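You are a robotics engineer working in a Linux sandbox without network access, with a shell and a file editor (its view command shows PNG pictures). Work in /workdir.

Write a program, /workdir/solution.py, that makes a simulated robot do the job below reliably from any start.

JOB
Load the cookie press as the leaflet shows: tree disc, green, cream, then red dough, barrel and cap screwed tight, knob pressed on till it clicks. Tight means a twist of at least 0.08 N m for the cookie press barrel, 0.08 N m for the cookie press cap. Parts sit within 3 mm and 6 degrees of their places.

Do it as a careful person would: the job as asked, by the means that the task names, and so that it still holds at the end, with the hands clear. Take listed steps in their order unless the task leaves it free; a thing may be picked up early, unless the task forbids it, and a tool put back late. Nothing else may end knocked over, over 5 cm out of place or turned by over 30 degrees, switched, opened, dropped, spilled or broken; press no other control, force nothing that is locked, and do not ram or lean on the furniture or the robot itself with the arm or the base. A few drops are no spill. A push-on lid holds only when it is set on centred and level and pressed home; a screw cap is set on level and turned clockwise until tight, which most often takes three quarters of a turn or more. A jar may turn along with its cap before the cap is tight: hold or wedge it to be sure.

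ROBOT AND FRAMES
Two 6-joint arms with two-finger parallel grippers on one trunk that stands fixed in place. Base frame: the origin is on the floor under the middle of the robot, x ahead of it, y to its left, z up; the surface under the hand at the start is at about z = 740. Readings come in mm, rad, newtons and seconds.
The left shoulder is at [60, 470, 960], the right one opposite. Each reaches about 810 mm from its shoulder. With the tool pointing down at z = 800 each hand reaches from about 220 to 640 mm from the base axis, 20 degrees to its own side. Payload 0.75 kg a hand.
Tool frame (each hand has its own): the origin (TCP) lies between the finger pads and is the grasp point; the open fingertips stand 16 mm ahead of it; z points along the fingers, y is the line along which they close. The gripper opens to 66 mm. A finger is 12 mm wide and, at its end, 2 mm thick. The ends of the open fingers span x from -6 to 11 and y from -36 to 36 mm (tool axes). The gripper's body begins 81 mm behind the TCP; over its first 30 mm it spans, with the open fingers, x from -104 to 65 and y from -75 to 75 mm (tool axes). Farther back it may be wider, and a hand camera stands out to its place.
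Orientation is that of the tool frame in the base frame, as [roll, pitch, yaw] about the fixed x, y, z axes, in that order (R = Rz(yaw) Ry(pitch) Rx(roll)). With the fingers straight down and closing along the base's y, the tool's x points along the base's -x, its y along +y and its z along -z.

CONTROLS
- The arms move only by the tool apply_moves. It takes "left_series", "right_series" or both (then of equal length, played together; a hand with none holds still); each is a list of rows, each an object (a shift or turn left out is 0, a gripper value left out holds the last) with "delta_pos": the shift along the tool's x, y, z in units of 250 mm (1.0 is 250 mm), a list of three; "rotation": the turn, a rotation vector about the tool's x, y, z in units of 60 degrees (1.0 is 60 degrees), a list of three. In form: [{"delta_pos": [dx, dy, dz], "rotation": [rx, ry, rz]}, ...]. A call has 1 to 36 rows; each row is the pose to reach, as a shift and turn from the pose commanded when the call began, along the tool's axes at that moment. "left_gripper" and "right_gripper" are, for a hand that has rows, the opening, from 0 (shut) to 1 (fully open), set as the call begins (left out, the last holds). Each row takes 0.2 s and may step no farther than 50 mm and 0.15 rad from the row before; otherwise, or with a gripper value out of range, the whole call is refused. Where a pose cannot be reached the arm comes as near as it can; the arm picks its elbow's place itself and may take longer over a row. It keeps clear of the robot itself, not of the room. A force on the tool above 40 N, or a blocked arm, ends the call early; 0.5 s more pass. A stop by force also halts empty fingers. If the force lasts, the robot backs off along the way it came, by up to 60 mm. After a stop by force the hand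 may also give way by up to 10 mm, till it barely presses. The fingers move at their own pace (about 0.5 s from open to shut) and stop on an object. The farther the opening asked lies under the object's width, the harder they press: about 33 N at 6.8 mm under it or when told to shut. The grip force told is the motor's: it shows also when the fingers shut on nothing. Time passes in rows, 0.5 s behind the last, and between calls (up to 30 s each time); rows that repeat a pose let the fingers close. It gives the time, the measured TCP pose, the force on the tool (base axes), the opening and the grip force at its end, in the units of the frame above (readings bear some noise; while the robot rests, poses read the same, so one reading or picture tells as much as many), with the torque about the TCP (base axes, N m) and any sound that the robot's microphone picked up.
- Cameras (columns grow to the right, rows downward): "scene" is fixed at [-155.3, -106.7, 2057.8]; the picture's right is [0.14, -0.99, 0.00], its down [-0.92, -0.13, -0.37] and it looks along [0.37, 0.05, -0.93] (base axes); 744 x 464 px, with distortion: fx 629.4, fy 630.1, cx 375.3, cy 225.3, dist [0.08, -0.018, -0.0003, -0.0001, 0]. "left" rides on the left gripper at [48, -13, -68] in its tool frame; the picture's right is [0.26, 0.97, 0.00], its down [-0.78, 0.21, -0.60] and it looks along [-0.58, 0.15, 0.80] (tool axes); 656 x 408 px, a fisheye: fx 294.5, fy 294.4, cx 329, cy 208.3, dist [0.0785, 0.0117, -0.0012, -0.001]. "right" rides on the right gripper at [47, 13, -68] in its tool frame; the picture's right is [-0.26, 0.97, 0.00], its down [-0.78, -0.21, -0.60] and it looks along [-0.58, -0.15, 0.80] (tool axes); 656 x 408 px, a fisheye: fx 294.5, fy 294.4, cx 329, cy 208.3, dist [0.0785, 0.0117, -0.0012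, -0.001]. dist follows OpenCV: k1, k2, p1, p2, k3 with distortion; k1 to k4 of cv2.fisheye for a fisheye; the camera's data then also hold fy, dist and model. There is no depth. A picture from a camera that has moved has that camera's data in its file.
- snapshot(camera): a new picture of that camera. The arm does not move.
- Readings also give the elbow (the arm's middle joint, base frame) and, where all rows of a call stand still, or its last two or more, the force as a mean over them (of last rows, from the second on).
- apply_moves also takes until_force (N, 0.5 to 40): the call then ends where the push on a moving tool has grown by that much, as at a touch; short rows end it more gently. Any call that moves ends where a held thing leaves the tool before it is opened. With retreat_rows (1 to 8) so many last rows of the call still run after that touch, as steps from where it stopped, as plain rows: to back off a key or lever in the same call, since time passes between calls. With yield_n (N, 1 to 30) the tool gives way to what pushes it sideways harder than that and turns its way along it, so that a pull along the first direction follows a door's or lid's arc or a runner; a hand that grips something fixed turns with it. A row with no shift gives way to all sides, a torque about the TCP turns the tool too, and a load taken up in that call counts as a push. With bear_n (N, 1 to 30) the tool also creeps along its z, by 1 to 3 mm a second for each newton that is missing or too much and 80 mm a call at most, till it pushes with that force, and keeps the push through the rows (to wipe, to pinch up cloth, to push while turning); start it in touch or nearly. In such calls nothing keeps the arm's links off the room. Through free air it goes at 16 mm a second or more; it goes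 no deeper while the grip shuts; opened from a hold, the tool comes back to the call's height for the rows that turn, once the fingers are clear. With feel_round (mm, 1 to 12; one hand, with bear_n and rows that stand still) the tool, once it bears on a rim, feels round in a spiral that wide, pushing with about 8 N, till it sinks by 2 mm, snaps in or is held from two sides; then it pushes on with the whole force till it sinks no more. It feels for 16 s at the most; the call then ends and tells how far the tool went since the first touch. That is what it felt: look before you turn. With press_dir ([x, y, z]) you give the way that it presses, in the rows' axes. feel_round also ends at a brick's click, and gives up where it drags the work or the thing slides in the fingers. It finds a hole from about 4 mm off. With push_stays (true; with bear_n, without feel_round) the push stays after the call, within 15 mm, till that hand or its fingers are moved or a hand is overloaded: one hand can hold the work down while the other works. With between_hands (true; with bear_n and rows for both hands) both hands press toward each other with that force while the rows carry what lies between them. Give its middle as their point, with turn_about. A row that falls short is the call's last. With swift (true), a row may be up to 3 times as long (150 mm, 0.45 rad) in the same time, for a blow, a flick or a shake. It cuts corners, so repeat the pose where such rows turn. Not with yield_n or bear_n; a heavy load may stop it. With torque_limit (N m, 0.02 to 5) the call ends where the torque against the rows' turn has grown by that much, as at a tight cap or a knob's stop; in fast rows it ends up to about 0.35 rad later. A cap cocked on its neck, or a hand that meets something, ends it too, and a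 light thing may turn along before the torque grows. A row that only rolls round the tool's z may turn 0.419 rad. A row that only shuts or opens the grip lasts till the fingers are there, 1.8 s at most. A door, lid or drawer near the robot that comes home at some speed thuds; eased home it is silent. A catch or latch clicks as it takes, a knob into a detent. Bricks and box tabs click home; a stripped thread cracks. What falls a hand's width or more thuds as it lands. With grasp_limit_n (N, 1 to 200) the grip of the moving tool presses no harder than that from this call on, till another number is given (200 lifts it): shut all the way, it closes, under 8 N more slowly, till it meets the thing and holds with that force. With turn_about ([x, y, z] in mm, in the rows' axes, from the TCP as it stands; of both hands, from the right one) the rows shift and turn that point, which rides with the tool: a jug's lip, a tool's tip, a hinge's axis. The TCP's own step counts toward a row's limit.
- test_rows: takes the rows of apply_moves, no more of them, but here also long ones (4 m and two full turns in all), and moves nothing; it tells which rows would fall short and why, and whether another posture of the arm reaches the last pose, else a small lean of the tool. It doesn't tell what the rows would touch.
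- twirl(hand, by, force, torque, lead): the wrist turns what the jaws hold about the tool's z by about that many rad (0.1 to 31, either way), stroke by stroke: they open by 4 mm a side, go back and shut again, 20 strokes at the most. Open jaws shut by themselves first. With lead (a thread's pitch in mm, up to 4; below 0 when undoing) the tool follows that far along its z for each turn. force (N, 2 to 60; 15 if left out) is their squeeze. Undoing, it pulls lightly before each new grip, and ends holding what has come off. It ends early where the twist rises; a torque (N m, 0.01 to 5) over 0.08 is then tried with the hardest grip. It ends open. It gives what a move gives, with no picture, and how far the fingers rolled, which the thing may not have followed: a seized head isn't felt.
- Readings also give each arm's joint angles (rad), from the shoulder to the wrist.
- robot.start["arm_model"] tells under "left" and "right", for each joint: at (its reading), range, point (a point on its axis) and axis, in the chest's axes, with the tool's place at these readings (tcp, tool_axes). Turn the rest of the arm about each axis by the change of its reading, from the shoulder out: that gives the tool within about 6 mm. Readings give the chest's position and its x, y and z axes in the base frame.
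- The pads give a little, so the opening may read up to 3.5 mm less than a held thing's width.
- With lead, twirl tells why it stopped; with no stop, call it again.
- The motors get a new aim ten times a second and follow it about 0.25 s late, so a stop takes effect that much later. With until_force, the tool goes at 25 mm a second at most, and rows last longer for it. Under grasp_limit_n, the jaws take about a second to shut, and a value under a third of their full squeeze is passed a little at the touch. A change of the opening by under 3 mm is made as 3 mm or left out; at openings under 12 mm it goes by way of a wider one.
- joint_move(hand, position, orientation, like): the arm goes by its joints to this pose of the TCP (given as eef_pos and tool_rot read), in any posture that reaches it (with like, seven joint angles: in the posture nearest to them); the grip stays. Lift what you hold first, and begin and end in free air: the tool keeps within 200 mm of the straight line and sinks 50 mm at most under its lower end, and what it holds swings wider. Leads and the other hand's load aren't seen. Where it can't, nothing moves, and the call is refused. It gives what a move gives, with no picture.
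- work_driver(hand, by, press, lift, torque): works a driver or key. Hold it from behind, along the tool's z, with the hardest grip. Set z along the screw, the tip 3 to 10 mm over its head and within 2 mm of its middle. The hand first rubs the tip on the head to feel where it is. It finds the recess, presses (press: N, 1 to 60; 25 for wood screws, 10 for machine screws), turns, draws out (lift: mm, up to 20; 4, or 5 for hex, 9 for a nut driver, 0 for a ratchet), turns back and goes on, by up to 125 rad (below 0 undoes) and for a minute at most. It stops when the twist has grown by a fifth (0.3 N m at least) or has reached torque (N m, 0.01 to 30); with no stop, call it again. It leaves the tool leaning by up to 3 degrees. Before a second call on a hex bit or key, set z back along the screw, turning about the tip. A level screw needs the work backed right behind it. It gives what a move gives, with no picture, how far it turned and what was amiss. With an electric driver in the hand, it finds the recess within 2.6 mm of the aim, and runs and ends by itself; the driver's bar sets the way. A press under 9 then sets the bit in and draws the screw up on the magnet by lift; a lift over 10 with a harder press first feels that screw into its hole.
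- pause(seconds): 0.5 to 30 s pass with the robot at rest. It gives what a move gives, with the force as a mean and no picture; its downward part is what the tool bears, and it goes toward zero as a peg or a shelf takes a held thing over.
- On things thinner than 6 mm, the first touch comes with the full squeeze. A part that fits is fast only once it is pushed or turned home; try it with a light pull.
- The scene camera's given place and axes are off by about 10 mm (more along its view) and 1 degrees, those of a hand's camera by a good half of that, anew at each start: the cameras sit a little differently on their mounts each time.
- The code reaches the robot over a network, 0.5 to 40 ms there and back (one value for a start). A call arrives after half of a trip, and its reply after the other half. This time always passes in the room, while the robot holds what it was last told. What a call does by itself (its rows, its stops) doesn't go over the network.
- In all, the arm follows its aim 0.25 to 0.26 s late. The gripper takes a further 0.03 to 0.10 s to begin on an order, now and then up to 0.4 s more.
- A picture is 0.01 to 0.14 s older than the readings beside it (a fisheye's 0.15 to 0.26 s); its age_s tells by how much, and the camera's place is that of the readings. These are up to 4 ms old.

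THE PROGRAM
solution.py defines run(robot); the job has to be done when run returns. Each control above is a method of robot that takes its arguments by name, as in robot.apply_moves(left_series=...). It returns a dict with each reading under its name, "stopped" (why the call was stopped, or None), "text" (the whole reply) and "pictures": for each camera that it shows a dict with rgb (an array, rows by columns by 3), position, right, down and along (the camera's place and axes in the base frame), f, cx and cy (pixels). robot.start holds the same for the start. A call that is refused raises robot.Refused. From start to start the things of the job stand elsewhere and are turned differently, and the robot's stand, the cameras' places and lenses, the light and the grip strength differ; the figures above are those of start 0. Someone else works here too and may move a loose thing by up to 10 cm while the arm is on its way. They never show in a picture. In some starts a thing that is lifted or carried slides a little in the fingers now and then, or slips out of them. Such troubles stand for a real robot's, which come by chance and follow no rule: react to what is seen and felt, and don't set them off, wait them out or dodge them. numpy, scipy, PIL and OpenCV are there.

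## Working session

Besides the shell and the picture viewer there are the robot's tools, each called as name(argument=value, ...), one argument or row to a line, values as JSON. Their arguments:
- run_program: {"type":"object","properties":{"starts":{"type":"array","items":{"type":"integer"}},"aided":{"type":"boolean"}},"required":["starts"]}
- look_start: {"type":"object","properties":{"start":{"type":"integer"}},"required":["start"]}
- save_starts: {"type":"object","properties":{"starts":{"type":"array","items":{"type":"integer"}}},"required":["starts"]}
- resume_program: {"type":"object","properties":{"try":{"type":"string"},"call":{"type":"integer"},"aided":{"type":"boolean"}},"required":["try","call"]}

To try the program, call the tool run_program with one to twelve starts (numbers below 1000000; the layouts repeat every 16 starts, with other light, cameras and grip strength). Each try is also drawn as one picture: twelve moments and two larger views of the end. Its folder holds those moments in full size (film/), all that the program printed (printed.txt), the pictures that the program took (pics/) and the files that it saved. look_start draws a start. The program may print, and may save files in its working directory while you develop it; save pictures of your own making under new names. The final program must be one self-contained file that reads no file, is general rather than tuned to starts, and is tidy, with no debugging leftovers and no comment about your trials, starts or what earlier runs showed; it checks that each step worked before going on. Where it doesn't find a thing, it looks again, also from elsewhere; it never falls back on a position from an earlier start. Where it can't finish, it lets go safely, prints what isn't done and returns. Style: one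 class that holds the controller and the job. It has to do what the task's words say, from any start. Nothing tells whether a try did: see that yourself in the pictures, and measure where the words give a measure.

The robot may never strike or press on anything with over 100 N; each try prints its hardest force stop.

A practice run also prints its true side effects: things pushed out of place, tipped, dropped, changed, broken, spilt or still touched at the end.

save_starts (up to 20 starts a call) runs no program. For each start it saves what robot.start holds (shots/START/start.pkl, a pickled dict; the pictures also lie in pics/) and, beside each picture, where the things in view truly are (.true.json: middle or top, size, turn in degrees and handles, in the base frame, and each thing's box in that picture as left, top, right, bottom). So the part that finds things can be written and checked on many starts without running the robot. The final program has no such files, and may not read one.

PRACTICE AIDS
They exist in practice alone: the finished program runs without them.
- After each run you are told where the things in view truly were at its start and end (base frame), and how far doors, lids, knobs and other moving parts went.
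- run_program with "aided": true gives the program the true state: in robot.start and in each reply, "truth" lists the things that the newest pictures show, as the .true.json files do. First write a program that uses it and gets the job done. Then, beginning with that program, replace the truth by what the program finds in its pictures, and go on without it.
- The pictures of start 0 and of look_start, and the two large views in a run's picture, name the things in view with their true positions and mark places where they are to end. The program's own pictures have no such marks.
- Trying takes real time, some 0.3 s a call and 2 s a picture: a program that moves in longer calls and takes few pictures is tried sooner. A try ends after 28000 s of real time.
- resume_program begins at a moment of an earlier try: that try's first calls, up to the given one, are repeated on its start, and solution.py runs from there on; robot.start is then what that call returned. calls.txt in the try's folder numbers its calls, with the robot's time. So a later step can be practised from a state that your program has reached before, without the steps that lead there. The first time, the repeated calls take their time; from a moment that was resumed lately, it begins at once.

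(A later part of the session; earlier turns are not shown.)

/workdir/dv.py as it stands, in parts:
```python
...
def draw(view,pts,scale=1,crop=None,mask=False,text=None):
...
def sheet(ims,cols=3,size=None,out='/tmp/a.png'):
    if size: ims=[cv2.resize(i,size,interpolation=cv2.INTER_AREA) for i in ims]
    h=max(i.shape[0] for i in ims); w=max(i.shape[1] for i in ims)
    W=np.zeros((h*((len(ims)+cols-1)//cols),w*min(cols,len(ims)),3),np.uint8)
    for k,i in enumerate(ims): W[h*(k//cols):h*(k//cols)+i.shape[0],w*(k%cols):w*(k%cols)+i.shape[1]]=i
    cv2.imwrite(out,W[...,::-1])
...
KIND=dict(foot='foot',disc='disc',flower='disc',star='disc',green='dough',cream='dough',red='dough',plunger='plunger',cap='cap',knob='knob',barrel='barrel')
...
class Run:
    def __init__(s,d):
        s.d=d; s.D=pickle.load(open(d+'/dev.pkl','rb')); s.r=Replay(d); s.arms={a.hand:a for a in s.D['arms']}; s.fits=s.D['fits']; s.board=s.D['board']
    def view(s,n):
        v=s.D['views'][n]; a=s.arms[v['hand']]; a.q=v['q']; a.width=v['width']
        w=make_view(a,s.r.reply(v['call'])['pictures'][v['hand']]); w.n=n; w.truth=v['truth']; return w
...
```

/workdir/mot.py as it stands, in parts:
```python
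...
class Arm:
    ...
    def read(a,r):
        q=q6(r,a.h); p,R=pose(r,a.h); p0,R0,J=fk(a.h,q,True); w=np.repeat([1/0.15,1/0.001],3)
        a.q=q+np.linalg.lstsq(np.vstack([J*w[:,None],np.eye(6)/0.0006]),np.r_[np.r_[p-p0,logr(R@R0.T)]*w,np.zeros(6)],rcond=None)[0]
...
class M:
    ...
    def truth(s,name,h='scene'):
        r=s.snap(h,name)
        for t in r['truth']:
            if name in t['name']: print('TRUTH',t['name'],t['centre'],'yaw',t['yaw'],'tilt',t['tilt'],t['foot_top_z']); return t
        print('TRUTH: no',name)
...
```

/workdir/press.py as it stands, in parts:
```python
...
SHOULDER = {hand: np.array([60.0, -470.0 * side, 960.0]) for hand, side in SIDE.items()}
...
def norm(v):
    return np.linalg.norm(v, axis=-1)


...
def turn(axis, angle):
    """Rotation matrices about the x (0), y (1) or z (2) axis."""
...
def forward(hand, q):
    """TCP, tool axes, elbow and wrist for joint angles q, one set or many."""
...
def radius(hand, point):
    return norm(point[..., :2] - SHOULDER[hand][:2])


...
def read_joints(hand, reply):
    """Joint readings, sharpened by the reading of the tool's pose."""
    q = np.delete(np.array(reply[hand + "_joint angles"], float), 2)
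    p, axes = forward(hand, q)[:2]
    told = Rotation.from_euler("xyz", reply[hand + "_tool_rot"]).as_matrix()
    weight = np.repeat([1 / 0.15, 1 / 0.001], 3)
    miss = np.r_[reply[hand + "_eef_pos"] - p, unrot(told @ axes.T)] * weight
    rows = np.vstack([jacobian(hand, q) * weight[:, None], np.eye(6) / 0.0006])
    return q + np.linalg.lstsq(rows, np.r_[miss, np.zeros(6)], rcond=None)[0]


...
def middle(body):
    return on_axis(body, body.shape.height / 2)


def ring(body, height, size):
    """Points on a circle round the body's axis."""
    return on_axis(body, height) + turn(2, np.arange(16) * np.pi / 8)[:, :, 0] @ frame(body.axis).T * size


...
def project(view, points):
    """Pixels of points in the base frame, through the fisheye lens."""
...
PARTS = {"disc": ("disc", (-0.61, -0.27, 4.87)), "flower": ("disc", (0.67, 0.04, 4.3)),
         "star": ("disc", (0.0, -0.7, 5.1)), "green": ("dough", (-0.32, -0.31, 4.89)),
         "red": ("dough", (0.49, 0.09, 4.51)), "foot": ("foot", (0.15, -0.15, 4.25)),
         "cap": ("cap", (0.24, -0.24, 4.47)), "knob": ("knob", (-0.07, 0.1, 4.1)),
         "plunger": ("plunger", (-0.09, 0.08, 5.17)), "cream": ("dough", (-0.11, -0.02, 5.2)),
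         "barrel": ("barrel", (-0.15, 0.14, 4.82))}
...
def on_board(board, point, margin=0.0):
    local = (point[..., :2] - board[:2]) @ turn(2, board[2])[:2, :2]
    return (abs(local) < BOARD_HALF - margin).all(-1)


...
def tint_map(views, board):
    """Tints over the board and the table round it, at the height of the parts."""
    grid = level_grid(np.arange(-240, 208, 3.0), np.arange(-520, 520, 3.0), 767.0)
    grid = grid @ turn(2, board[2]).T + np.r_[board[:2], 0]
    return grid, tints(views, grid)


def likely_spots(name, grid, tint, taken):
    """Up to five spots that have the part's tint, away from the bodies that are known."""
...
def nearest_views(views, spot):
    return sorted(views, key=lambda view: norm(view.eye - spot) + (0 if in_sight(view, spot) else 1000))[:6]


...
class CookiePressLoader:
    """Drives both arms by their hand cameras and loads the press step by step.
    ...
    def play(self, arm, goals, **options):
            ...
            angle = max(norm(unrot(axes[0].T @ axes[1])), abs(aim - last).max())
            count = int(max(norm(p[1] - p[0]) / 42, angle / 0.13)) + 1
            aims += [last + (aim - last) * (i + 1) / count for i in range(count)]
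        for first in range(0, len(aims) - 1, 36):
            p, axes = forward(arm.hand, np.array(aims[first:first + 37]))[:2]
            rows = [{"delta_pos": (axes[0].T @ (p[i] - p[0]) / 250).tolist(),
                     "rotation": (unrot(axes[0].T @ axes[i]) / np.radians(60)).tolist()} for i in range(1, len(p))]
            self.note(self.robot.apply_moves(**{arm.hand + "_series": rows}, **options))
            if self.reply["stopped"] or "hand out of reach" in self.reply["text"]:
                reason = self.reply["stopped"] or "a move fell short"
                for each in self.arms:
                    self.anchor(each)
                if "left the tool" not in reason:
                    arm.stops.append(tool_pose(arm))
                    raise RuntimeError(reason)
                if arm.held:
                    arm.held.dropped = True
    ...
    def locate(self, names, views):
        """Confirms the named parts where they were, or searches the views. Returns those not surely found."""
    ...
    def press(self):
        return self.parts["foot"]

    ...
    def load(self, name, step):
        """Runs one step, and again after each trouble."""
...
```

```bash
cd /workdir; cat /tmp/t24.py; cat rec.py; cat dev.py | head -120
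```

```text
from dv import *
import dev
for d in sorted(glob.glob('runs/04[0456]_start*'))[int(sys.argv[1])::2]:
    try: R=Run(d)
    except Exception as e: continue
    L=open(d+'/log.txt').read(); import re
    c1=int(re.search(r'^ *(\d+) .*= locate',L,re.M).group(1))
    V=[R.view(n) for n,v in enumerate(R.D['views']) if v['call']<c1]
    m=CookiePressLoader.__new__(CookiePressLoader); m.parts={}; m.board=np.r_[R.board[:3],190]; m.arms=list(R.arms.values())
    T={}
    for v in V: T.update(v.truth)
    t0=time.time(); miss=m.locate(PARTS,V); bad=[]
    off=np.median([middle(m.parts[n])-T[n]['centre'] for n in m.parts if n in T],0)
    for n in PARTS:
        b=m.parts.get(n)
        if b is None or n not in T: bad.append(n+' none'); continue
        e=norm(middle(b)-T[n]['centre']-off); tl=np.degrees(np.arccos(np.clip(b.axis[2],-1,1))); tt=T[n]['tilt']
        if e>8 or min(abs(tl-tt),abs(180-tl-tt) if b.shape.kind in('dough','barrel') else 99)>6 or b.match<sure_match(b.shape)+.03: bad.append('%s e%.0f tilt %.0f/%.0f m%.2f'%(n,e,tl,tt,b.match))
    print(d[-11:],len(V),'%.0fs'%(time.time()-t0),miss,bad,flush=True)
import pickle,glob,cv2,numpy as np,os
class Recorder:
    def __init__(s,robot):
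        s.robot=robot; s.start=robot.start; s.Refused=robot.Refused; s.calls=[]; s.truth={}
        s.first={k:v for k,v in robot.start.items()}; s.see(robot.start)
    def see(s,r):
        for t in r.get('truth') or []: s.truth[t['name']]=t
    def __getattr__(s,name):
        def f(**kw):
            try: r=getattr(s.robot,name)(**kw)
            except s.Refused as e: s.calls.append((name,kw,('Refused',str(e)))); raise
            s.see(r); c=dict(r); c['pictures']={h:{k:v for k,v in p.items() if k!='rgb'} for h,p in (r.get('pictures') or {}).items()}
            s.calls.append((name,kw,c)); return r
        return f
    def save(s): pickle.dump((s.first,s.calls),open('rec.pkl','wb'))
class Done(BaseException): pass
class Replay:
    class Refused(Exception): pass
    def __init__(s,d,upto=None):
        s.start,s.calls=pickle.load(open(d+'/rec.pkl','rb')); s.i=0; s.truth={}; s.see(s.start); s.upto=upto
        s.pic={}
        for h in ('left','right','scene'):
            I=[i for i,c in enumerate(s.calls) if isinstance(c[2],dict) and h in c[2]['pictures']]; F=sorted(glob.glob(f'{d}/pics/*_{h}.png'),key=lambda f:int(os.path.basename(f).split('_')[0]))
            for i,f in zip(I[::-1],F[::-1]): s.pic[i,h]=f
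    see=Recorder.see
    def reply(s,i):
        r=dict(s.calls[i][2]); r['pictures']={h:dict(p,rgb=cv2.imread(s.pic[i,h])[...,::-1].copy()) for h,p in r['pictures'].items()}; return r
    def __getattr__(s,name):
        def f(**kw):
            if s.i>=(s.upto or len(s.calls)) or s.calls[s.i][0]!=name: raise Done(s.i,name)
            s.i+=1
            if not isinstance(s.calls[s.i-1][2],dict): raise s.Refused()
            r=s.reply(s.i-1); s.see(r); return r
        return f
import sys,copy,time,traceback,pickle; sys.path.insert(0,'/workdir')
import press; from press import *; from rec import *
np.set_printoptions(precision=1,suppress=True,linewidth=220)
NAMES={'foot':'press foot','disc':'tree disc','barrel':'barrel','green':'green dough','cream':'cream dough','red':'red dough','plunger':'plunger','cap':'press cap','knob':'knob','flower':'flower','star':'star disc'}
def short(k):
    for n,v in NAMES.items():
        if v in k: return n
def bs(b): return '%s t%.1f%s'%(b.base,np.degrees(np.arccos(np.clip(b.axis[2],-1,1))),' m%.2f'%b.match if hasattr(b,'match') else '')
def hs(b): return '%s lean%.1f'%(b.base,np.degrees(np.arctan2(-b.axis[0],-b.axis[2])))
def fmt(x):
    if isinstance(x,Record):
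        if hasattr(x,'hand'): return x.hand
        if hasattr(x,'place'): return 'hop(%s g%d%s -> %s)'%(x.arm.hand,x.grasp,' lean%.0f'%np.degrees(GRASPS[x.body.shape.kind][x.grasp][1]),bs(x.place) if x.place else None)
        if hasattr(x,'shape'): return bs(x)
        return 'v%d'%getattr(x,'n',-1)
    if isinstance(x,(list,tuple)): return '['+','.join(fmt(v) for v in x[:4])+']'
    if isinstance(x,np.ndarray): return str(x) if x.size==3 else '.'
    if isinstance(x,float): return '%.2f'%x
    return 'fn' if callable(x) else str(x)
class Dev(CookiePressLoader):
    depth=0
    def __init__(s,robot,log='log.txt'):
        s.f=open(log,'w'); s.n=0; s.seen={}; s.views=[]; s.fits=[]; s.t0=time.time(); super().__init__(robot)
    def say(s,*a): print('%4d %6.1f'%(getattr(s.robot,'i',None) if isinstance(s.robot,Replay) else len(s.robot.calls),s.reply['time_s']),'  '*s.depth,*a,file=s.f,flush=True)
    def note(s,r):
        super().note(r)
        if r['stopped']: s.say('STOPPED',r['stopped'])
        if 'heard' in r['text']: s.say('HEARD',r['text'][r['text'].find('heard'):])
    def snap(s,arm):
        v=super().snap(arm); v.n=len(s.views); v.call=(s.robot.i if isinstance(s.robot,Replay) else len(s.robot.calls))-1
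        r=s.robot.calls[v.call][2]; T={short(t['name']):t for t in r.get('truth') or [] if short(t['name'])}
        s.views.append(dict(call=v.call,hand=arm.hand,q=v.q,width=v.width,truth=T))
        held=[a.held.name for a in s.arms if a.held]
        for n,t in T.items():
            c=np.array(t['centre']); o=s.seen.get(n)
            if n not in held and o is not None and (norm(c-o[0])>2.5 or abs(t['tilt']-o[1])>2): s.say('   TRUTH',n,o[0],'->',c,'tilt',t['tilt'],'(v%d)'%v.n)
            s.seen[n]=(c,t['tilt'])
        for a in s.arms:
            if a.held and a.held.name in T and s.board is not None and a is arm:
                t=T[a.held.name]; p,R=tool_pose(a); s.say('   truth in hand',R.T@(s.tomodel(t['centre'])-p),'tilt',t['tilt'],'w',a.width)
        return v
    def tomodel(s,p):
        if not hasattr(s,'tb'): s.tb=[t for k,t in s.robot.truth.items() if 'board' in k][0]
        return turn(2,s.board[2]-np.radians(s.tb['yaw']+90))@(np.array(p,float)-np.r_[s.tb['centre'][:2],0])+np.r_[s.board[:2],0]
    def save(s): pickle.dump(dict(views=s.views,fits=s.fits,arms=s.arms,board=s.board),open('dev.pkl','wb'))
def wrap(name,post=None,enter=False):
    f=getattr(CookiePressLoader,name,None)
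    if f is None: return
    def g(s,*a,**k):
        args=' '.join(fmt(x) for x in a)
        if enter: s.say('>',name,args)
        s.depth+=enter
        try: r=f(s,*a,**k)
        except Exception as e: s.depth-=enter; s.say('!',name,args,repr(e)[:120] if isinstance(e,RuntimeError) else traceback.format_exc()); raise
        s.depth-=enter; s.last=r
        if not enter or r is not None or post: s.say('=',name,'' if enter else args,'' if r is None else '-> '+fmt(r),post(s,*a) if post else '')
        return r
    setattr(Dev,name,g)
for n in 'fit_disc fit_barrel move_press fit_dough fit_plunger fit_cap fit_knob pick put inspect present enter screw_down clamp_rod unclamp_rod look_for recover look_round take_hold tamp free_hands stand_down make_room'.split(): wrap(n,enter=True)
for n in 'refit plan sink locate seated in_mouth'.split(): wrap(n)
wrap('survey',lambda s:' '.join('\n      %s %s'%(n,bs(b)) for n,b in s.parts.items())+' real %.0f'%(time.time()-s.t0),True)
wrap('foot_follows',lambda s,a:str(getattr(s,'overlap','')),True)
wrap('at_seat',lambda s,n:'rise %.1f'%(s.last.base[2]-s.press.base[2]-SEATS[n]))
wrap('gauge',lambda s,a,v:hs(a.held.body)+' mid %s m%.2f'%(middle(a.held.body),a.held.body.match))
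wrap('grip',lambda s,a,*x:'w %.1f z %.1f'%(a.width,tool_pose(a)[0][2]))
wrap('bear',lambda s,a,*x:'z %.1f F %s'%(s.height_of(a),s.reply[a.hand+'_wrist_force']))
_ease=CookiePressLoader.ease
def ease(s,arm,p,axes,*a,**k):
    _ease(s,arm,p,axes,*a,**k); s.say('   ease',tool_pose(arm)[0]-p)
Dev.ease=ease
_play=CookiePressLoader.play
def play(s,arm,goals,**k):
    _play(s,arm,goals,**k)
    if arm.push and arm.held and len(goals)>3: s.say('   twist lag %.0f z %.1f w %.1f'%((arm.goal-arm.q)[5]*1000*SIDE[arm.hand],s.height_of(arm),arm.width))
Dev.play=play
def drive(robot):
    r=Recorder(robot); m=Dev(r); fb=press.fit_body
    def fit(body,views,spread,axes=np.eye(3),others=(),reaches=(5,3,2,2)):
        b=fb(body,views,spread,axes,others,reaches)
        if m.parts or m.pedestals: 
            if m.pedestals: m.fits.append(dict(who=sys._getframe(1).f_code.co_name+'/'+sys._getframe(2).f_code.co_name,body=copy.copy(body),views=[v.n for v in views],spread=spread,axes=axes,others=[copy.copy(o) for o in others],reaches=reaches,result=make_body(b.shape,b.base,b.axis),match=b.match))
        return b
    press.fit_body=fit
    try: m.run(); print(m.reply['time_s'],'real %.0f'%(time.time()-m.t0)); m.say('DONE')
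    except Exception as e: m.say(traceback.format_exc()); print('EXC',repr(e)[:200],m.fitted)
    finally: r.save(); m.save()
```

```bash
cd /workdir; cat > /tmp/t31.py <<'E'
from dv import *
import re
d=sys.argv[1]
R=Run(d)
L=open(d+'/log.txt').read()
c1=int(re.search(r'^ *(\d+) .*= locate',L,re.M).group(1))
V=[R.view(n) for n,v in enumerate(R.D['views']) if v['call']<c1]
m=CookiePressLoader.__new__(CookiePressLoader); m.parts={}; m.board=R.board; m.arms=list(R.arms.values())
T={}
for v in V: T.update(v.truth)
miss=m.locate(PARTS,V); print(miss)
for n,b in m.parts.items(): print(n,middle(b),'m%.2f'%b.match,T[n]['centre'] if n in T else None)
b=m.parts.get('star')
off=np.median([middle(m.parts[n])-T[n]['centre'] for n in m.parts if n in T],0)
c=np.array(T['star']['centre'])+off
ims=[]
for v in nearest_views(V,c):
    u=project(v,c[None])[0]
    pts=[ring(b,3,22.8)] if b else []
    ims.append(draw(v,pts,3,(u[0],u[1],110,90)))
sheet(ims,3,out=sys.argv[2])
E
./py /tmp/t31.py runs/051_start121 /tmp/a.png & ./py /tmp/t31.py runs/051_start131 /tmp/b.png; wait
```

```text
[]
disc [381.8 346.  761.8] m0.76 [385.0, 345.0, 761.0]
flower [382.1 260.5 762.2] m0.82 [385.0, 260.0, 761.0]
star [382.  431.5 762.3] m0.84 [385.0, 430.0, 761.0]
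green [ 548.2 -269.7  763.2] m0.79 [550.0, -268.0, 764.0]
red [416.1 -46.9 766.7] m0.84 [419.0, -46.0, 764.0]
foot [356.4 119.2 764.7] m0.62 [359.0, 119.0, 764.0]
cap [573.  -50.7 763.1] m0.66 [575.0, -50.0, 763.0]
knob [553.5 466.5 764.2] m0.62 [556.0, 465.0, 764.0]
plunger [571.3  19.7 801. ] m0.75 [573.0, 20.0, 800.0]
cream [ 437.  -208.7  764.6] m0.75 [439.0, -207.0, 764.0]
barrel [596.4 141.7 773.8] m0.57 [599.0, 142.0, 772.0]
['star']
disc [377.4 174.8 762.1] m0.69 [371.0, 168.0, 761.0]
flower [378.7  89.7 762. ] m0.79 [372.0, 83.0, 761.0]
green [319.3 -60.7 763.4] m0.78 [311.0, -67.0, 764.0]
red [ 497.4 -349.9  765.1] m0.90 [485.0, -357.0, 764.0]
foot [455.9 -68.5 763.7] m0.66 [447.0, -76.0, 764.0]
cap [ 572.6 -340.4  763.9] m0.70 [560.0, -348.0, 763.0]
knob [555.6 242.  764.9] m0.58 [550.0, 233.0, 764.0]
plunger [ 521.9 -255.2  801.6] m0.83 [511.0, -263.0, 800.0]
cream [ 433.3 -221.4  764.4] m0.86 [423.0, -228.0, 764.0]
barrel [591.8 -45.5 771.3] m0.52 [585.0, -54.0, 772.0]
```

View /tmp/b.png

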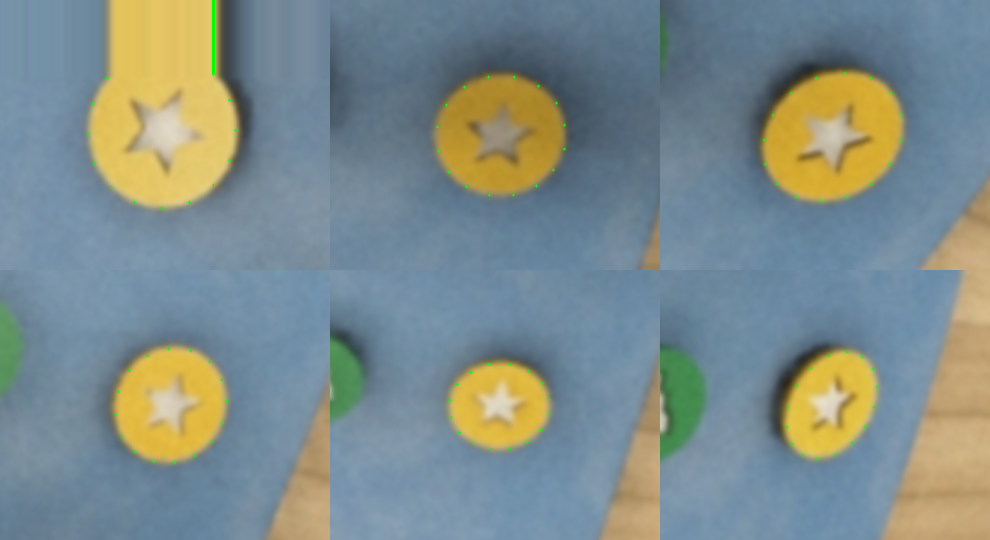

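View /tmp/a.png

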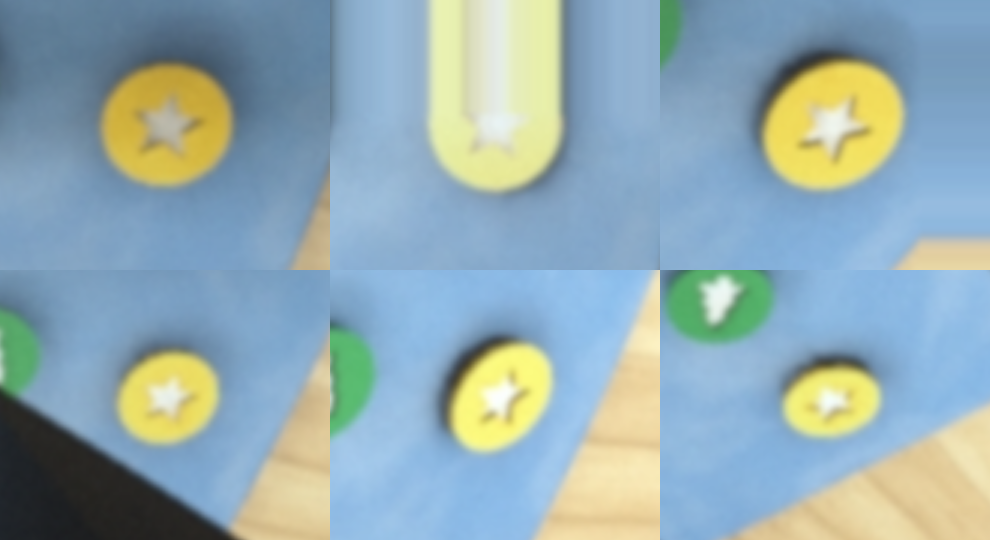

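```bash
cd /workdir; cat > /tmp/t32.py <<'E'
from dv import *
import re
np.set_printoptions(precision=2,suppress=True,linewidth=220)
out={}
for d in sorted(glob.glob('runs/04[4569]_start*')+glob.glob('runs/05[01]_start*'))[int(sys.argv[1])::2]:
    try: R=Run(d)
    except Exception as e: continue
    L=open(d+'/log.txt').read()
    c1=int(re.search(r'^ *(\d+) .*= locate',L,re.M).group(1))
    V=[R.view(n) for n,v in enumerate(R.D['views']) if v['call']<c1]
    T={}
    for v in V: T.update(v.truth)
    r=R.r; tb=[t for k,t in r.truth.items() if 'board' in k][0]
    tm=lambda p: turn(2,R.board[2]-np.radians(tb['yaw']+90))@(np.array(p,float)-np.r_[tb['centre'][:2],0])+np.r_[R.board[:2],0]
    grid,tint=tint_map(V,R.board)
    row={}
    for n in PARTS:
        if n not in T: continue
        c=tm(T[n]['centre']); dist=norm(grid[...,:2]-c[:2])
        k=(dist>12)&(dist<18) if KIND[n]=='disc' else dist<(12 if n!='foot' else 30)
        sp=likely_spots(n,grid[:-9],tint[:-9],[])
        rank=[i for i,s in enumerate(sp) if norm((s-c)[:2])<(25 if n not in('foot','barrel') else 60)]
        row[n]=(np.median(tint[k],0),rank[0] if rank else -1)
    out[d]=row
    print(d[5:],' '.join('%s%s'%(n[:2],row[n][1]) for n in row if row[n][1]),row['star'][0],row['disc'][0],row['flower'][0],flush=True)
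pickle.dump(out,open('/tmp/t32_%s.pkl'%sys.argv[1],'wb'))
E
(./py /tmp/t32.py 0 > /tmp/o0 2>&1 & ./py /tmp/t32.py 1 > /tmp/o1 2>&1; wait); cat /tmp/o0 /tmp/o1 | sort
```

```text
           ^^^^^^^^^^^^^^^^^^^^^^^^^^^^^^^^^^^^^^^^^^^^^^
    c1=int(re.search(r'^ *(\d+) .*= locate',L,re.M).group(1))
  File "/tmp/t32.py", line 9, in <module>
044_start48 cr1 [ 0.09 -0.87  5.05] [-0.6  -0.27  4.85] [ 0.77 -0.    4.29]
044_start57 fl1 [ 0.04 -0.78  5.14] [-0.62 -0.3   4.87] [0.7  0.02 4.33]
044_start58  [ 0.01 -0.69  5.12] [-0.63 -0.28  4.84] [0.66 0.04 4.32]
044_start59  [ 0.09 -0.86  5.07] [-0.66 -0.33  4.84] [ 0.72 -0.    4.29]
044_start60 fl1 cr2 [ 0.09 -0.87  5.1 ] [-0.66 -0.33  4.83] [0.7  0.02 4.32]
044_start61 fl1 [ 0.07 -0.77  5.07] [-0.62 -0.29  4.86] [0.74 0.01 4.3 ]
044_start62 fl1 [ 0.03 -0.73  5.12] [-0.6  -0.28  4.93] [0.67 0.02 4.38]
044_start63  [ 0.08 -0.79  5.09] [-0.59 -0.26  4.86] [0.72 0.02 4.34]
045_start65  [ 0.03 -0.76  5.12] [-0.59 -0.25  4.88] [0.62 0.05 4.4 ]
045_start67 fl1 [ 0.07 -0.82  5.11] [-0.63 -0.29  4.87] [0.73 0.01 4.3 ]
045_start70 fo3 [ 0.01 -0.72  5.13] [-0.57 -0.26  4.9 ] [0.66 0.03 4.36]
045_start73  [ 0.04 -0.8   5.1 ] [-0.63 -0.3   4.86] [0.67 0.02 4.37]
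045_start76  [-0.09 -0.46  5.1 ] [-0.61 -0.27  4.83] [0.63 0.02 4.33]
045_start77 fl1 [-0.03 -0.75  5.07] [-0.63 -0.3   4.84] [0.72 0.   4.29]
045_start78 fl1 [ 0.05 -0.74  5.09] [-0.59 -0.27  4.86] [0.68 0.02 4.33]
045_start79  [ 0.   -0.66  5.09] [-0.62 -0.27  4.87] [0.66 0.02 4.34]
046_start80 cr2 [ 0.05 -0.87  5.07] [-0.6  -0.29  4.87] [0.73 0.   4.32]
046_start82 fl1 [ 0.07 -0.83  5.07] [-0.62 -0.29  4.88] [0.74 0.   4.29]
046_start84 fl1 [-0.01 -0.76  5.13] [-0.6  -0.26  4.88] [0.62 0.03 4.42]
046_start85  [-0.02 -0.61  5.1 ] [-0.67 -0.29  4.87] [0.65 0.03 4.35]
046_start86 fo2 [-0.08 -0.44  5.08] [-0.57 -0.22  4.85] [0.59 0.02 4.39]
046_start87 fl1 [ 0.05 -0.8   5.11] [-0.63 -0.29  4.85] [0.71 0.01 4.28]
046_start88  [ 0.07 -0.83  5.06] [-0.61 -0.29  4.82] [0.73 0.01 4.3 ]
046_start90  [ 0.06 -0.65  5.06] [-0.6  -0.23  4.83] [0.65 0.04 4.35]
046_start91  [ 0.06 -0.83  5.1 ] [-0.65 -0.3   4.87] [0.68 0.02 4.32]
046_start93 fl1 cr2 [ 0.09 -0.88  5.1 ] [-0.66 -0.31  4.84] [0.75 0.01 4.28]
046_start94 fl1 [ 0.04 -0.67  5.09] [-0.65 -0.3   4.89] [0.7  0.02 4.37]
046_start95 pl1 [-0.06 -0.69  5.13] [-0.64 -0.31  4.86] [0.7  0.01 4.31]
049_start100  [-0.03 -0.66  5.12] [-0.63 -0.28  4.85] [0.63 0.03 4.37]
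049_start101  [ 0.05 -0.67  5.02] [-0.6  -0.25  4.83] [0.65 0.03 4.38]
049_start102 fo2 [ 0.04 -0.69  5.09] [-0.58 -0.26  4.88] [0.67 0.03 4.36]
049_start103  [-0.03 -0.62  5.08] [-0.65 -0.29  4.87] [0.7  0.01 4.28]
049_start104 fo1 cr2 [ 0.11 -0.86  5.13] [-0.66 -0.3   4.88] [0.75 0.01 4.3 ]
049_start105 fo1 [ 0.05 -0.77  5.11] [-0.64 -0.29  4.88] [0.67 0.02 4.36]
049_start107  [-0.08 -0.74  5.12] [-0.68 -0.33  4.89] [0.68 0.01 4.32]
049_start97 cr1 [ 0.09 -0.84  5.08] [-0.6  -0.26  4.83] [0.67 0.03 4.38]
049_start99  [ 0.08 -0.81  5.08] [-0.66 -0.3   4.87] [0.74 0.01 4.28]
050_start109 fl1 cr1 [ 0.08 -0.83  5.07] [-0.63 -0.3   4.87] [0.73 0.01 4.3 ]
050_start111 fl1 [ 0.08 -0.81  5.11] [-0.62 -0.3   4.89] [0.73 0.   4.33]
050_start113 fo1 [-0.03 -0.58  5.09] [-0.63 -0.25  4.87] [0.61 0.04 4.36]
050_start115  [-0.07 -0.8   5.13] [-0.64 -0.3   4.87] [0.75 0.01 4.29]
050_start117  [ 0.08 -0.82  5.1 ] [-0.64 -0.3   4.87] [0.67 0.02 4.35]
050_start119 fl1 cr1 [ 0.08 -0.82  5.12] [-0.65 -0.3   4.88] [0.73 0.01 4.3 ]
051_start121 st-1 fo1 pl1 cr1 [-0.06 -0.43  5.09] [-0.64 -0.27  4.87] [0.63 0.03 4.33]
051_start123  [ 0.03 -0.63  5.04] [-0.62 -0.27  4.81] [0.69 0.02 4.31]
051_start125 fl1 [ 0.07 -0.79  5.09] [-0.64 -0.32  4.86] [ 0.76 -0.    4.26]
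051_start127 fl1 cr1 [ 0.09 -0.8   5.11] [-0.66 -0.31  4.88] [0.72 0.01 4.35]
051_start129  [ 0.01 -0.67  5.12] [-0.61 -0.26  4.88] [0.64 0.04 4.37]
051_start131  [ 0.04 -0.75  5.07] [-0.62 -0.29  4.85] [0.74 0.   4.27]
AttributeError: 'NoneType' object has no attribute 'group'
Traceback (most recent call last):
```

```bash
cd /workdir; cat > /tmp/t33.py <<'E'
from dv import *
import re
np.set_printoptions(precision=2,suppress=True,linewidth=220)
out={}
for d in sorted(glob.glob('runs/04[4569]_start*')+glob.glob('runs/05[01]_start*'))[int(sys.argv[1])::2]:
    try: R=Run(d); L=open(d+'/log.txt').read(); c1=int(re.search(r'^ *(\d+) .*= locate',L,re.M).group(1))
    except Exception as e: continue
    V=[R.view(n) for n,v in enumerate(R.D['views']) if v['call']<c1]
    T={}
    for v in V: T.update(v.truth)
    r=R.r; tb=[t for k,t in r.truth.items() if 'board' in k][0]
    tm=lambda p: turn(2,R.board[2]-np.radians(tb['yaw']+90))@(np.array(p,float)-np.r_[tb['centre'][:2],0])+np.r_[R.board[:2],0]
    grid,tint=tint_map(V,R.board)
    out[d]=(grid.astype('f4'),tint.astype('f4'),R.board,{n:tm(T[n]['centre']) for n in T})
pickle.dump(out,open('/tmp/t33_%s.pkl'%sys.argv[1],'wb'))
E
(./py /tmp/t33.py 0 & ./py /tmp/t33.py 1; wait)
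cat > /tmp/t34.py <<'E'
from dv import *
D={**pickle.load(open('/tmp/t33_0.pkl','rb')),**pickle.load(open('/tmp/t33_1.pkl','rb'))}
print(len(D))
def ranks(n,mask):
    out=[]
    for d,(grid,tint,board,T) in D.items():
        if n not in T: continue
        t=np.where(on_board(board,grid,-10)[...,None],tint,0) if mask else tint
        sp=likely_spots(n,grid[:-9],t[:-9].astype(float),[])
        r=[i for i,s in enumerate(sp) if norm((s-T[n])[:2])<(25 if n not in('foot','barrel') else 60)]
        out.append(r[0] if r else 9)
    return np.bincount(out,minlength=10)
for n in PARTS: print(n,ranks(n,0),ranks(n,1))
old=press.likeness
for sp in (.15,.2,.25):
    press.likeness=lambda tint,name: np.exp(-0.5*norm((tint-PARTS[name][1])/(0.13,sp,0.3))**2)
    print(sp,ranks('star',0),ranks('star',1))
E
./py /tmp/t34.py
```

```text
63
disc [63  0  0  0  0  0  0  0  0  0] [63  0  0  0  0  0  0  0  0  0]
flower [40 23  0  0  0  0  0  0  0  0] [45 18  0  0  0  0  0  0  0  0]
star [61  0  0  0  0  0  0  0  0  2] [62  0  0  0  0  0  0  0  0  1]
green [63  0  0  0  0  0  0  0  0  0] [63  0  0  0  0  0  0  0  0  0]
red [62  1  0  0  0  0  0  0  0  0] [57  1  0  0  0  0  0  0  0  5]
foot [53  6  2  2  0  0  0  0  0  0] [57  6  0  0  0  0  0  0  0  0]
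cap [63  0  0  0  0  0  0  0  0  0] [63  0  0  0  0  0  0  0  0  0]
knob [63  0  0  0  0  0  0  0  0  0] [63  0  0  0  0  0  0  0  0  0]
plunger [60  3  0  0  0  0  0  0  0  0] [60  3  0  0  0  0  0  0  0  0]
cream [51  6  6  0  0  0  0  0  0  0] [51  6  6  0  0  0  0  0  0  0]
barrel [63  0  0  0  0  0  0  0  0  0] [63  0  0  0  0  0  0  0  0  0]
0.15 [62  0  1  0  0  0  0  0  0  0] [63  0  0  0  0  0  0  0  0  0]
0.2 [62  1  0  0  0  0  0  0  0  0] [63  0  0  0  0  0  0  0  0  0]
0.25 [62  1  0  0  0  0  0  0  0  0] [63  0  0  0  0  0  0  0  0  0]
```

```bash
cd /workdir; cat > /tmp/t35.py <<'E'
from dv import *
np.set_printoptions(precision=2,suppress=True,linewidth=220)
Q=[];S=[]
for d in sorted(glob.glob('runs/04[4569]_start*')+glob.glob('runs/05[01]_start*')):
    try: D=pickle.load(open(d+'/dev.pkl','rb'))
    except Exception: continue
    for n,v in enumerate(D['views']):
        Q.append(np.r_[v['q'],n])
    st,calls=pickle.load(open(d+'/rec.pkl','rb'))
    for i,c in enumerate(calls):
        if isinstance(c[2],dict) and 'out of reach' in c[2]['text']:
            t=c[2]['text']; h='left' if 'left hand out' in t else 'right'
            print(d[5:],i,c[2][h+'_joint angles'],c[2][h+'_eef_pos'],t[t.find('hand out of reach')+50:][:90].split('\n')[0])
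Q=np.array(Q)
s=Q[:,6]<24
print(np.histogram(Q[s,2],np.arange(2.2,2.95,.05)))
print(np.histogram(Q[~s,2],np.arange(2.2,2.95,.05)))
E
./py /tmp/t35.py
```

```text
044_start62 454 [-0.548, -0.754, 0.0, 2.644, -0.047, 1.253, -0.518] [160.1, -541.5, 925.7] n: row 31 (row 31: the arm would meet the robot's body; short by 24.0 mm and 0.0 rad)
044_start62 555 [-0.082, -1.075, 0.0, 2.564, -0.045, 1.653, 0.426] [122.3, -484.1, 979.8] n: row 25 (row 25: the arm would meet the robot's body; short by 12.0 mm and 0.0 rad)
044_start62 647 [0.314, -0.808, 0.0, 2.571, -0.045, 1.393, 1.094] [173.2, -442.6, 953.5] n: row 26 (row 26: the arm would meet the robot's body; short by 17.0 mm and 0.0 rad)
044_start62 693 [0.374, -0.796, 0.0, 2.576, -0.047, 1.382, 1.152] [172.3, -436.0, 950.8] n: row 25 (row 25: the arm would meet the robot's body; short by 18.0 mm and 0.0 rad)
051_start121 128 [0.958, -1.194, 0.0, 2.756, -0.332, 0.93, -2.794] [196.7, -366.0, 978.0] n: row 23 (row 23: the arm would meet the robot's body; short by 8.0 mm and 0.0 rad)
(array([14, 15,  2,  5,  4,  3,  4,  5,  6,  5,  6,  1,  5,  0]), array([2.2 , 2.25, 2.3 , 2.35, 2.4 , 2.45, 2.5 , 2.55, 2.6 , 2.65, 2.7 , 2.75, 2.8 , 2.85, 2.9 ]))
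(array([35, 32, 22,  9,  9,  0, 10,  8, 13, 12, 12,  1,  2,  0]), array([2.2 , 2.25, 2.3 , 2.35, 2.4 , 2.45, 2.5 , 2.55, 2.6 , 2.65, 2.7 , 2.75, 2.8 , 2.85, 2.9 ]))
```

```bash
cd /workdir; cat > /tmp/t35.py <<'E'
from dv import *
np.set_printoptions(precision=2,suppress=True,linewidth=220)
def f(h,q):
    p,ax=forward(h,q)[:2]
    pts=p+np.array([[x,y,z] for x in(-104,65) for y in (-75,75) for z in(-81,-111)]+[[0,0,0]])@ax.T
    return radius(h,p),norm(pts-SHOULDER[h]).min(),p[2],q[2]
Q=[]
for d in sorted(glob.glob('runs/04[4569]_start*')+glob.glob('runs/05[01]_start*')):
    try: D=pickle.load(open(d+'/dev.pkl','rb'))
    except Exception: continue
    for n,v in enumerate(D['views']):
        Q.append(np.r_[f(v['hand'],v['q']),n])
Q=np.array(Q); print(Q[np.argsort(Q[:,1])[:25]])
print(np.histogram(Q[Q[:,4]<24,0],np.arange(100,300,20)))
for q in ([0.958,-1.194,2.756,-0.332,0.93,-2.794],[-0.548,-0.754,2.644,-0.047,1.253,-0.518],[-0.082,-1.075,2.564,-0.045,1.653,0.426],[0.374,-0.796,2.576,-0.047,1.382,1.152]):
    q=np.array(q); print(np.array(f('right',q)))
E
./py /tmp/t35.py; cat src/50_plan.py
```

```text
[[ 188.04   70.73  974.55    2.77   18.  ]
 [ 190.78   74.24  986.72    2.79  143.  ]
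 [ 209.64   78.26  964.35    2.83    9.  ]
 [ 203.09   84.05  999.18    2.62   93.  ]
 [ 205.36   85.8   978.02    2.82   45.  ]
 [ 190.19   88.34 1026.37    2.7   125.  ]
 [ 222.32   88.52  963.21    2.82    9.  ]
 [ 221.44   89.49  966.18    2.81    9.  ]
 [ 191.19   89.75 1025.67    2.71  159.  ]
 [ 190.81   89.77 1027.09    2.7   142.  ]
 [ 191.87   89.95 1025.8     2.7   210.  ]
 [ 191.77   90.26 1026.81    2.7   193.  ]
 [ 192.46   90.39 1026.54    2.7   176.  ]
 [ 222.62   90.4   964.44    2.81    9.  ]
 [ 201.     90.64 1014.27    2.73  107.  ]
 [ 222.22   90.75  975.21    2.72    9.  ]
 [ 228.31   97.1   961.93    2.81    9.  ]
 [ 237.11  100.56  984.64    2.59   18.  ]
 [ 250.32  100.88  965.99    2.74   58.  ]
 [ 237.29  102.32  985.91    2.58   18.  ]
 [ 156.32  104.36 1056.82    2.57  138.  ]
 [ 240.88  105.46  984.32    2.59   18.  ]
 [ 241.67  106.3   984.17    2.58   18.  ]
 [ 246.98  106.41  981.71    2.73   90.  ]
 [ 210.29  107.71  876.87    2.55   70.  ]]
(array([  0,   0,   0,   0, 127,  16,  20,  16,  34]), array([100, 120, 140, 160, 180, 200, 220, 240, 260, 280]))
[171.84  78.52 978.03   2.76]
[123.    59.71 925.71   2.64]
[ 63.98  67.04 980.01   2.56]
[117.08  79.   950.57   2.58]
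# ---------------------------------------------------------------- planning

# The hand as boxes in tool axes: x range, z range, how far each reaches beyond a pad, and whether it spans both sides.
HAND_BOXES = np.array([(-3, 10, 5, 16, 5, 0), (-11, 15, -15, 5, 13, 0), (-20, 21, -40, -15, 24, 0),
                       (-45, 28, -75, -40, 32, 1), (-108, 69, -111, -76, 46, 2), (-119, 60, -220, -100, 46, 2),
                       (36, 78, -97, -57, 0, 2)], float)
# The hand as spheres that keep off the robot itself: x, y, z, radius, and the share of the opening that adds to y.
HAND_BALLS = np.array([(3, -3.5, 3, 21, 0.5), (0, 2.5, -40, 35, 0.5), (-98, 10, -105, 19, 0), (0, 62, -93, 30, 0),
                       (54, 0, -79, 15, 0), (-5, 0, -178, 48, 0)])
# Grasps: a height on the part's axis, the tool's lean from that axis, and that point's x and z in tool axes.
# The first grasp of each kind is the one with which the part is fitted to the press.
LEANS = np.radians(np.arange(-170, 181, 10))
GRASPS = {
    "foot": [(20, lean, 3, 9) for lean in LEANS],
    "disc": [(1.5, 0, 3.5, 15.5)] + [(1.5, lean, 4, 16.5) for lean in LEANS[15:20]],
    "barrel": [(121, 0, 1, 0)] + [(62.5 + 30 * np.cos(lean), lean, 3, z) for lean in LEANS for z in (10, 3)],
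    "dough": [(22, 0, 2, 10)] + [(14, lean, 3, 8) for lean in LEANS],
    "plunger": [(88, 0, 2, 4)] + [(45, lean, 3, 8) for lean in LEANS],
    "cap": [(10, 0, 1, 10)] + [(10, lean, 4, 11) for lean in LEANS],
    "knob": [(21, 0, 2, 8)] + [(21, lean, 3, 8) for lean in LEANS],
    "press": [(112, lean, 3, 3) for lean in LEANS],
}
# The width at which each kind is held, the squeeze, and the opening with which the hand comes and goes.
GRIPS = {"foot": (54.8, 20, 66), "disc": (45.6, 10, 66), "barrel": (45.4, 200, 66), "dough": (36.8, 5, 62),
         "plunger": (11.4, 200, 44), "cap": (54.0, 200, 66), "knob": (39.4, 200, 64), "press": (45.4, 200, 66)}


def balls_of(bodies):
    """Spheres (x, y, z, radius) that cover the bodies."""
    balls = [[*on_axis(body, z), r + body.doubt] for body in bodies for z, r in body.shape.balls]
    return np.array(balls).reshape(-1, 4)


def from_trunk(points):
    """Distance of points from the robot's own platform and from the columns of its shoulders."""
    x, y, z = np.moveaxis(points, -1, 0)
    return np.minimum(np.hypot(np.maximum(x - 172, 0), np.maximum(z - 830, 0)), np.hypot(x - 50, abs(y) - 470) - 85)


def headroom(board, points):
    """Distance of points from the board, the table, the leaflet behind them and the robot."""
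    x, z = points[..., 0], points[..., 2]
    leaflet = np.maximum(0.81 * (board[0] + board[3] - x) + 0.58 * (z - TABLE_Z), z - 1015)
    floor = np.where(on_board(board, points, -4), BOARD_Z, TABLE_Z)
    return np.minimum(z - floor, np.minimum(from_trunk(points) - 3, leaflet))


def clearance(p, axes, width, balls, board):
    """Least distance of the hand from the spheres and from the room, for each of many poses."""
    x0, x1, z0, z1, beyond, solid = HAND_BOXES.T
    y0, y1 = np.where(solid > 0, 0, width / 2), np.where(solid > 1, 33, width / 2) + beyond
    corners = [(x, y + width / 2, z) for hull in FINGER_HULLS for x, y, z in hull]
    corners += [(x, y1[i], z) for i in (4, 5, 6) for x in (x0[i], x1[i]) for z in (z0[i], z1[i])]
    corners = np.unique(np.vstack([corners, np.array(corners) * [1, -1, 1]]), axis=0)
    gap = headroom(board, p[:, None] + corners @ np.swapaxes(axes, 1, 2)).min(1)
    for side in (-1, 1):
        centres = (HAND_BALLS[:, :3] + np.outer(HAND_BALLS[:, 4], [0, width, 0])) * [1, side, 1]
        centres = p[:, None] + centres @ np.swapaxes(axes, 1, 2)
        gap = np.minimum(gap, (from_trunk(centres) - HAND_BALLS[:, 3]).min(1) - 6)
    x, y, z = np.moveaxis((balls[:, :3] - p[:, None]) @ axes, -1, 0)
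    for box in zip(x0, x1, y0, y1, z0, z1):
        outside = sum((v - v.clip(box[2 * i], box[2 * i + 1])) ** 2 for i, v in enumerate((x, abs(y), z)))
        gap = np.minimum(gap, (np.sqrt(outside) - balls[:, 3]).min(1, initial=np.inf) - 3)
    return gap


def posture_cost(arm, p, axes, spare=0.0):
    """Zero for easy postures, rising near the joints' limits, infinite beyond them."""
    q = inverse(arm.hand, p - arm.model[9:12], axes) - arm.model[:6]
    low = np.maximum(JOINT_LOW, [-9, -9, 0.55, -9, 0.15, -9])
    room = np.nan_to_num(np.minimum(q - low, JOINT_HIGH - q).min(-1), nan=-1) - spare
    return np.where(room > 0, np.maximum(0.3 - room, 0), np.inf)


def pose_cost(arm, p, axes, width, balls, board, spare=0.0):
    """How awkward each tool pose is: by its tilt, for the joints, for stops met there and for lack of room."""
    p, axes = np.broadcast_arrays(p[..., None], axes)
    p, cost = p[..., 0], np.where(axes[..., 2, 2] < -0.15, 0.3 * (1 + axes[..., 2, 2]) + abs(axes[..., 2, 1]), np.inf)
    for lift in (0, 55):
        able = np.isfinite(cost)
        cost[able] += posture_cost(arm, p[able] + UP * lift, axes[able], spare)
    able = np.isfinite(cost)
    cost[able] += np.where(np.isfinite(posture_cost(arm, p[able] - axes[able][..., 2] * 52, axes[able])), 0, np.inf)
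    for spot, stopped in arm.stops:
        cost += 0.6 * ((norm(p - spot) < 50) & ((axes * stopped).sum((-1, -2)) > 2.75))
    able = np.isfinite(cost)
    gap = clearance(p[able], axes[able], width, balls, board) - 20 * spare
    cost[able] += np.where(gap > 0, np.maximum(6 - gap, 0) * 0.04, np.inf)
    return cost


def grasp_poses(body, grasps, turns):
    """Tool poses for each grasp and each turn about the body's axis; at turn 0 the fingers close level."""
    height, lean, x, z = np.array(grasps, float).T
    own = level_axes(body) @ turn(1, np.arccos(np.clip(body.axis[2], -1, 1)))
    axes = own @ turn(2, np.array(turns)) @ turn(1, np.pi - lean)[:, None]
    pads = axes[..., 0] * x[:, None, None] + axes[..., 2] * z[:, None, None]
    return on_axis(body, height[:, None, None]) - pads, axes


def grasped(shape, grasp):
    """The body, in tool axes, as a grasp is meant to hold it."""
    height, lean, x, z = GRASPS[shape.kind][grasp]
    axis = np.array([-np.sin(lean), 0, -np.cos(lean)])
    return make_body(shape, np.array([x, 0, z]) - axis * height, axis)


def tool_for(held, target, axes):
    """The tool pose nearest to axes that puts a body, given in tool axes, on its target pose."""
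    pivot = np.cross(axes @ held.axis, target.axis)
    axes = rot(unit(pivot) * np.arctan2(norm(pivot), axes @ held.axis @ target.axis)) @ axes
    return target.base - axes @ held.base, axes


def turns_for(body, fine):
    """The turns about a body's axis from which it is worth trying to take it."""
    if abs(body.axis[2]) > 0.99:
        return np.arange(0, 2 * np.pi, np.pi / (18 if fine else 8))
    near = np.arange(-0.5, 0.51, 0.1) if fine else np.zeros(1)
    return np.r_[near, near + np.pi]


def free_spots(board, pitch):
    return lattice(turn(2, board[2]), (120, 350, 0), pitch) + np.r_[board[:2], 0]


def elbow_room(body, spots, balls):
    """The gap between the spheres and a body that is shifted to each of the spots."""
    own = balls_of([body])
    centres = own[:, :3] + spots[:, None]
    return (norm(centres[:, :, None] - balls[:, :3]) - own[:, 3, None] - balls[:, 3]).min((1, 2), initial=np.inf)


def place_costs(arms, body, spots, balls, board):
    """For a body resting on each spot: the cost of each arm's and grasp's best turn, and that turn."""
    grasps, turns = GRASPS[body.shape.kind], turns_for(body, False)
    p, axes = grasp_poses(body, grasps, turns)
    cost = np.stack([pose_cost(arm, p + spots[:, None, None], axes, GRIPS[body.shape.kind][2], balls, board, 0.06)
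                     for arm in arms], 1)
    gap = elbow_room(body, spots, balls)
    crowding = np.where(gap > 15, np.maximum(70 - gap, 0) * 0.004, np.inf)
    return cost.min(-1) + crowding[:, None, None], turns[cost.argmin(-1)]


def plan_hop(arms, bodies, balls, board, fitter=None, spot_cost=None, held=None):
    """The next pick and place on the cheapest way to a goal, over any number of regrasps by either arm.

    The goal is the fitting grasp of the arm fitter, or else to stand upright where spot_cost is low. Bodies are
    the poses in which the part may be thought to lie; held is (arm, grasp) when it is in a hand already.
    """
    shape, spots = bodies[0].shape, free_spots(board, 30.0)
    grasps, (width, _, opening) = GRASPS[shape.kind], GRIPS[shape.kind]
    poses = [grasp_poses(body, grasps, turns_for(body, True)) for body in bodies]
    # As a last resort the hand comes with a narrow opening, and nearer to the leaflet than is sure to be free.
    ways = [(opening, 0, 0.0)] + [(min(width + 11, opening), 14 * i, 1.5 + i) for i in range(5)]
    if held is None:
        picks = np.array([[[pose_cost(arm, *pose, gape, balls, board + [0, 0, 0, nearer]) + toll for pose in poses]
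                           for arm in arms] for gape, nearer, toll in ways])
    else:
        picks = np.full((1, 2, 1, len(grasps), 1), np.inf)
        picks[0, arms.index(held[0]), 0, held[1]] = 0
    ending = np.full((2, len(grasps)), np.inf)
    if fitter is not None:
        ending[arms.index(fitter), 0] = 0
    rests, costs, turns, remaining, best = [], [], [], ending, None
    for tilt in (None, *sorted(RESTS[shape.kind], key=np.sin)):
        if tilt is not None:
            for azimuth in np.arange(0, 6.28, np.pi / 4) if np.sin(tilt) > 0.01 else [0.0]:
                body = resting(shape, np.zeros(2), BOARD_Z, tilt, azimuth)
                some = spots[::4] if tilt else spots
                cost, angle = place_costs(arms, body, some, balls, board)
                rests += [(body, spot) for spot in some]
                costs, turns = costs + list(cost), turns + list(angle)
            table, goal = np.array(costs), np.full(len(rests), np.inf)
            if spot_cost is not None:
                goal[:len(spots)] = spot_cost(spots)
            for _ in range(5):
                onward = table + np.minimum(goal, 1 + (table + remaining).min((1, 2)))[:, None, None]
                remaining = np.minimum(ending, onward.min(0))
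        total = picks.min(0) + remaining[:, None, :, None]
        if total.min() < (0.8 if tilt is None else np.inf):
            best = np.unravel_index(total.argmin(), total.shape)
            break
    if best is None:
        return None
    a, b, g, t = best
    hop = Record(arm=arms[a], body=bodies[b], grasp=g, axes=poses[b][1][g, t], place=None,
                 opening=ways[picks[:, a, b, g, t].argmin()][0])
    if np.isinf(ending[a, g]):
        n = onward[:, a, g].argmin()
        hop.place = placed(*rests[n], np.eye(3))
        hop.place_axes = grasp_poses(hop.place, grasps[g:g + 1], [turns[n][a, g]])[1][0, 0]
    return hop


def station_cost(arm, spots, low, high):
    """How awkward it is for an arm to work straight down over each spot, between two heights of the TCP."""
    azimuth = np.array([bearing(arm.hand, spot) for spot in spots])
    cost = sum(posture_cost(arm, spots * [1, 1, 0] + UP * z, pointing(azimuth), 0.2) for z in (low, high))
    return np.where(spots[:, 0] > 285, cost, np.inf)
```

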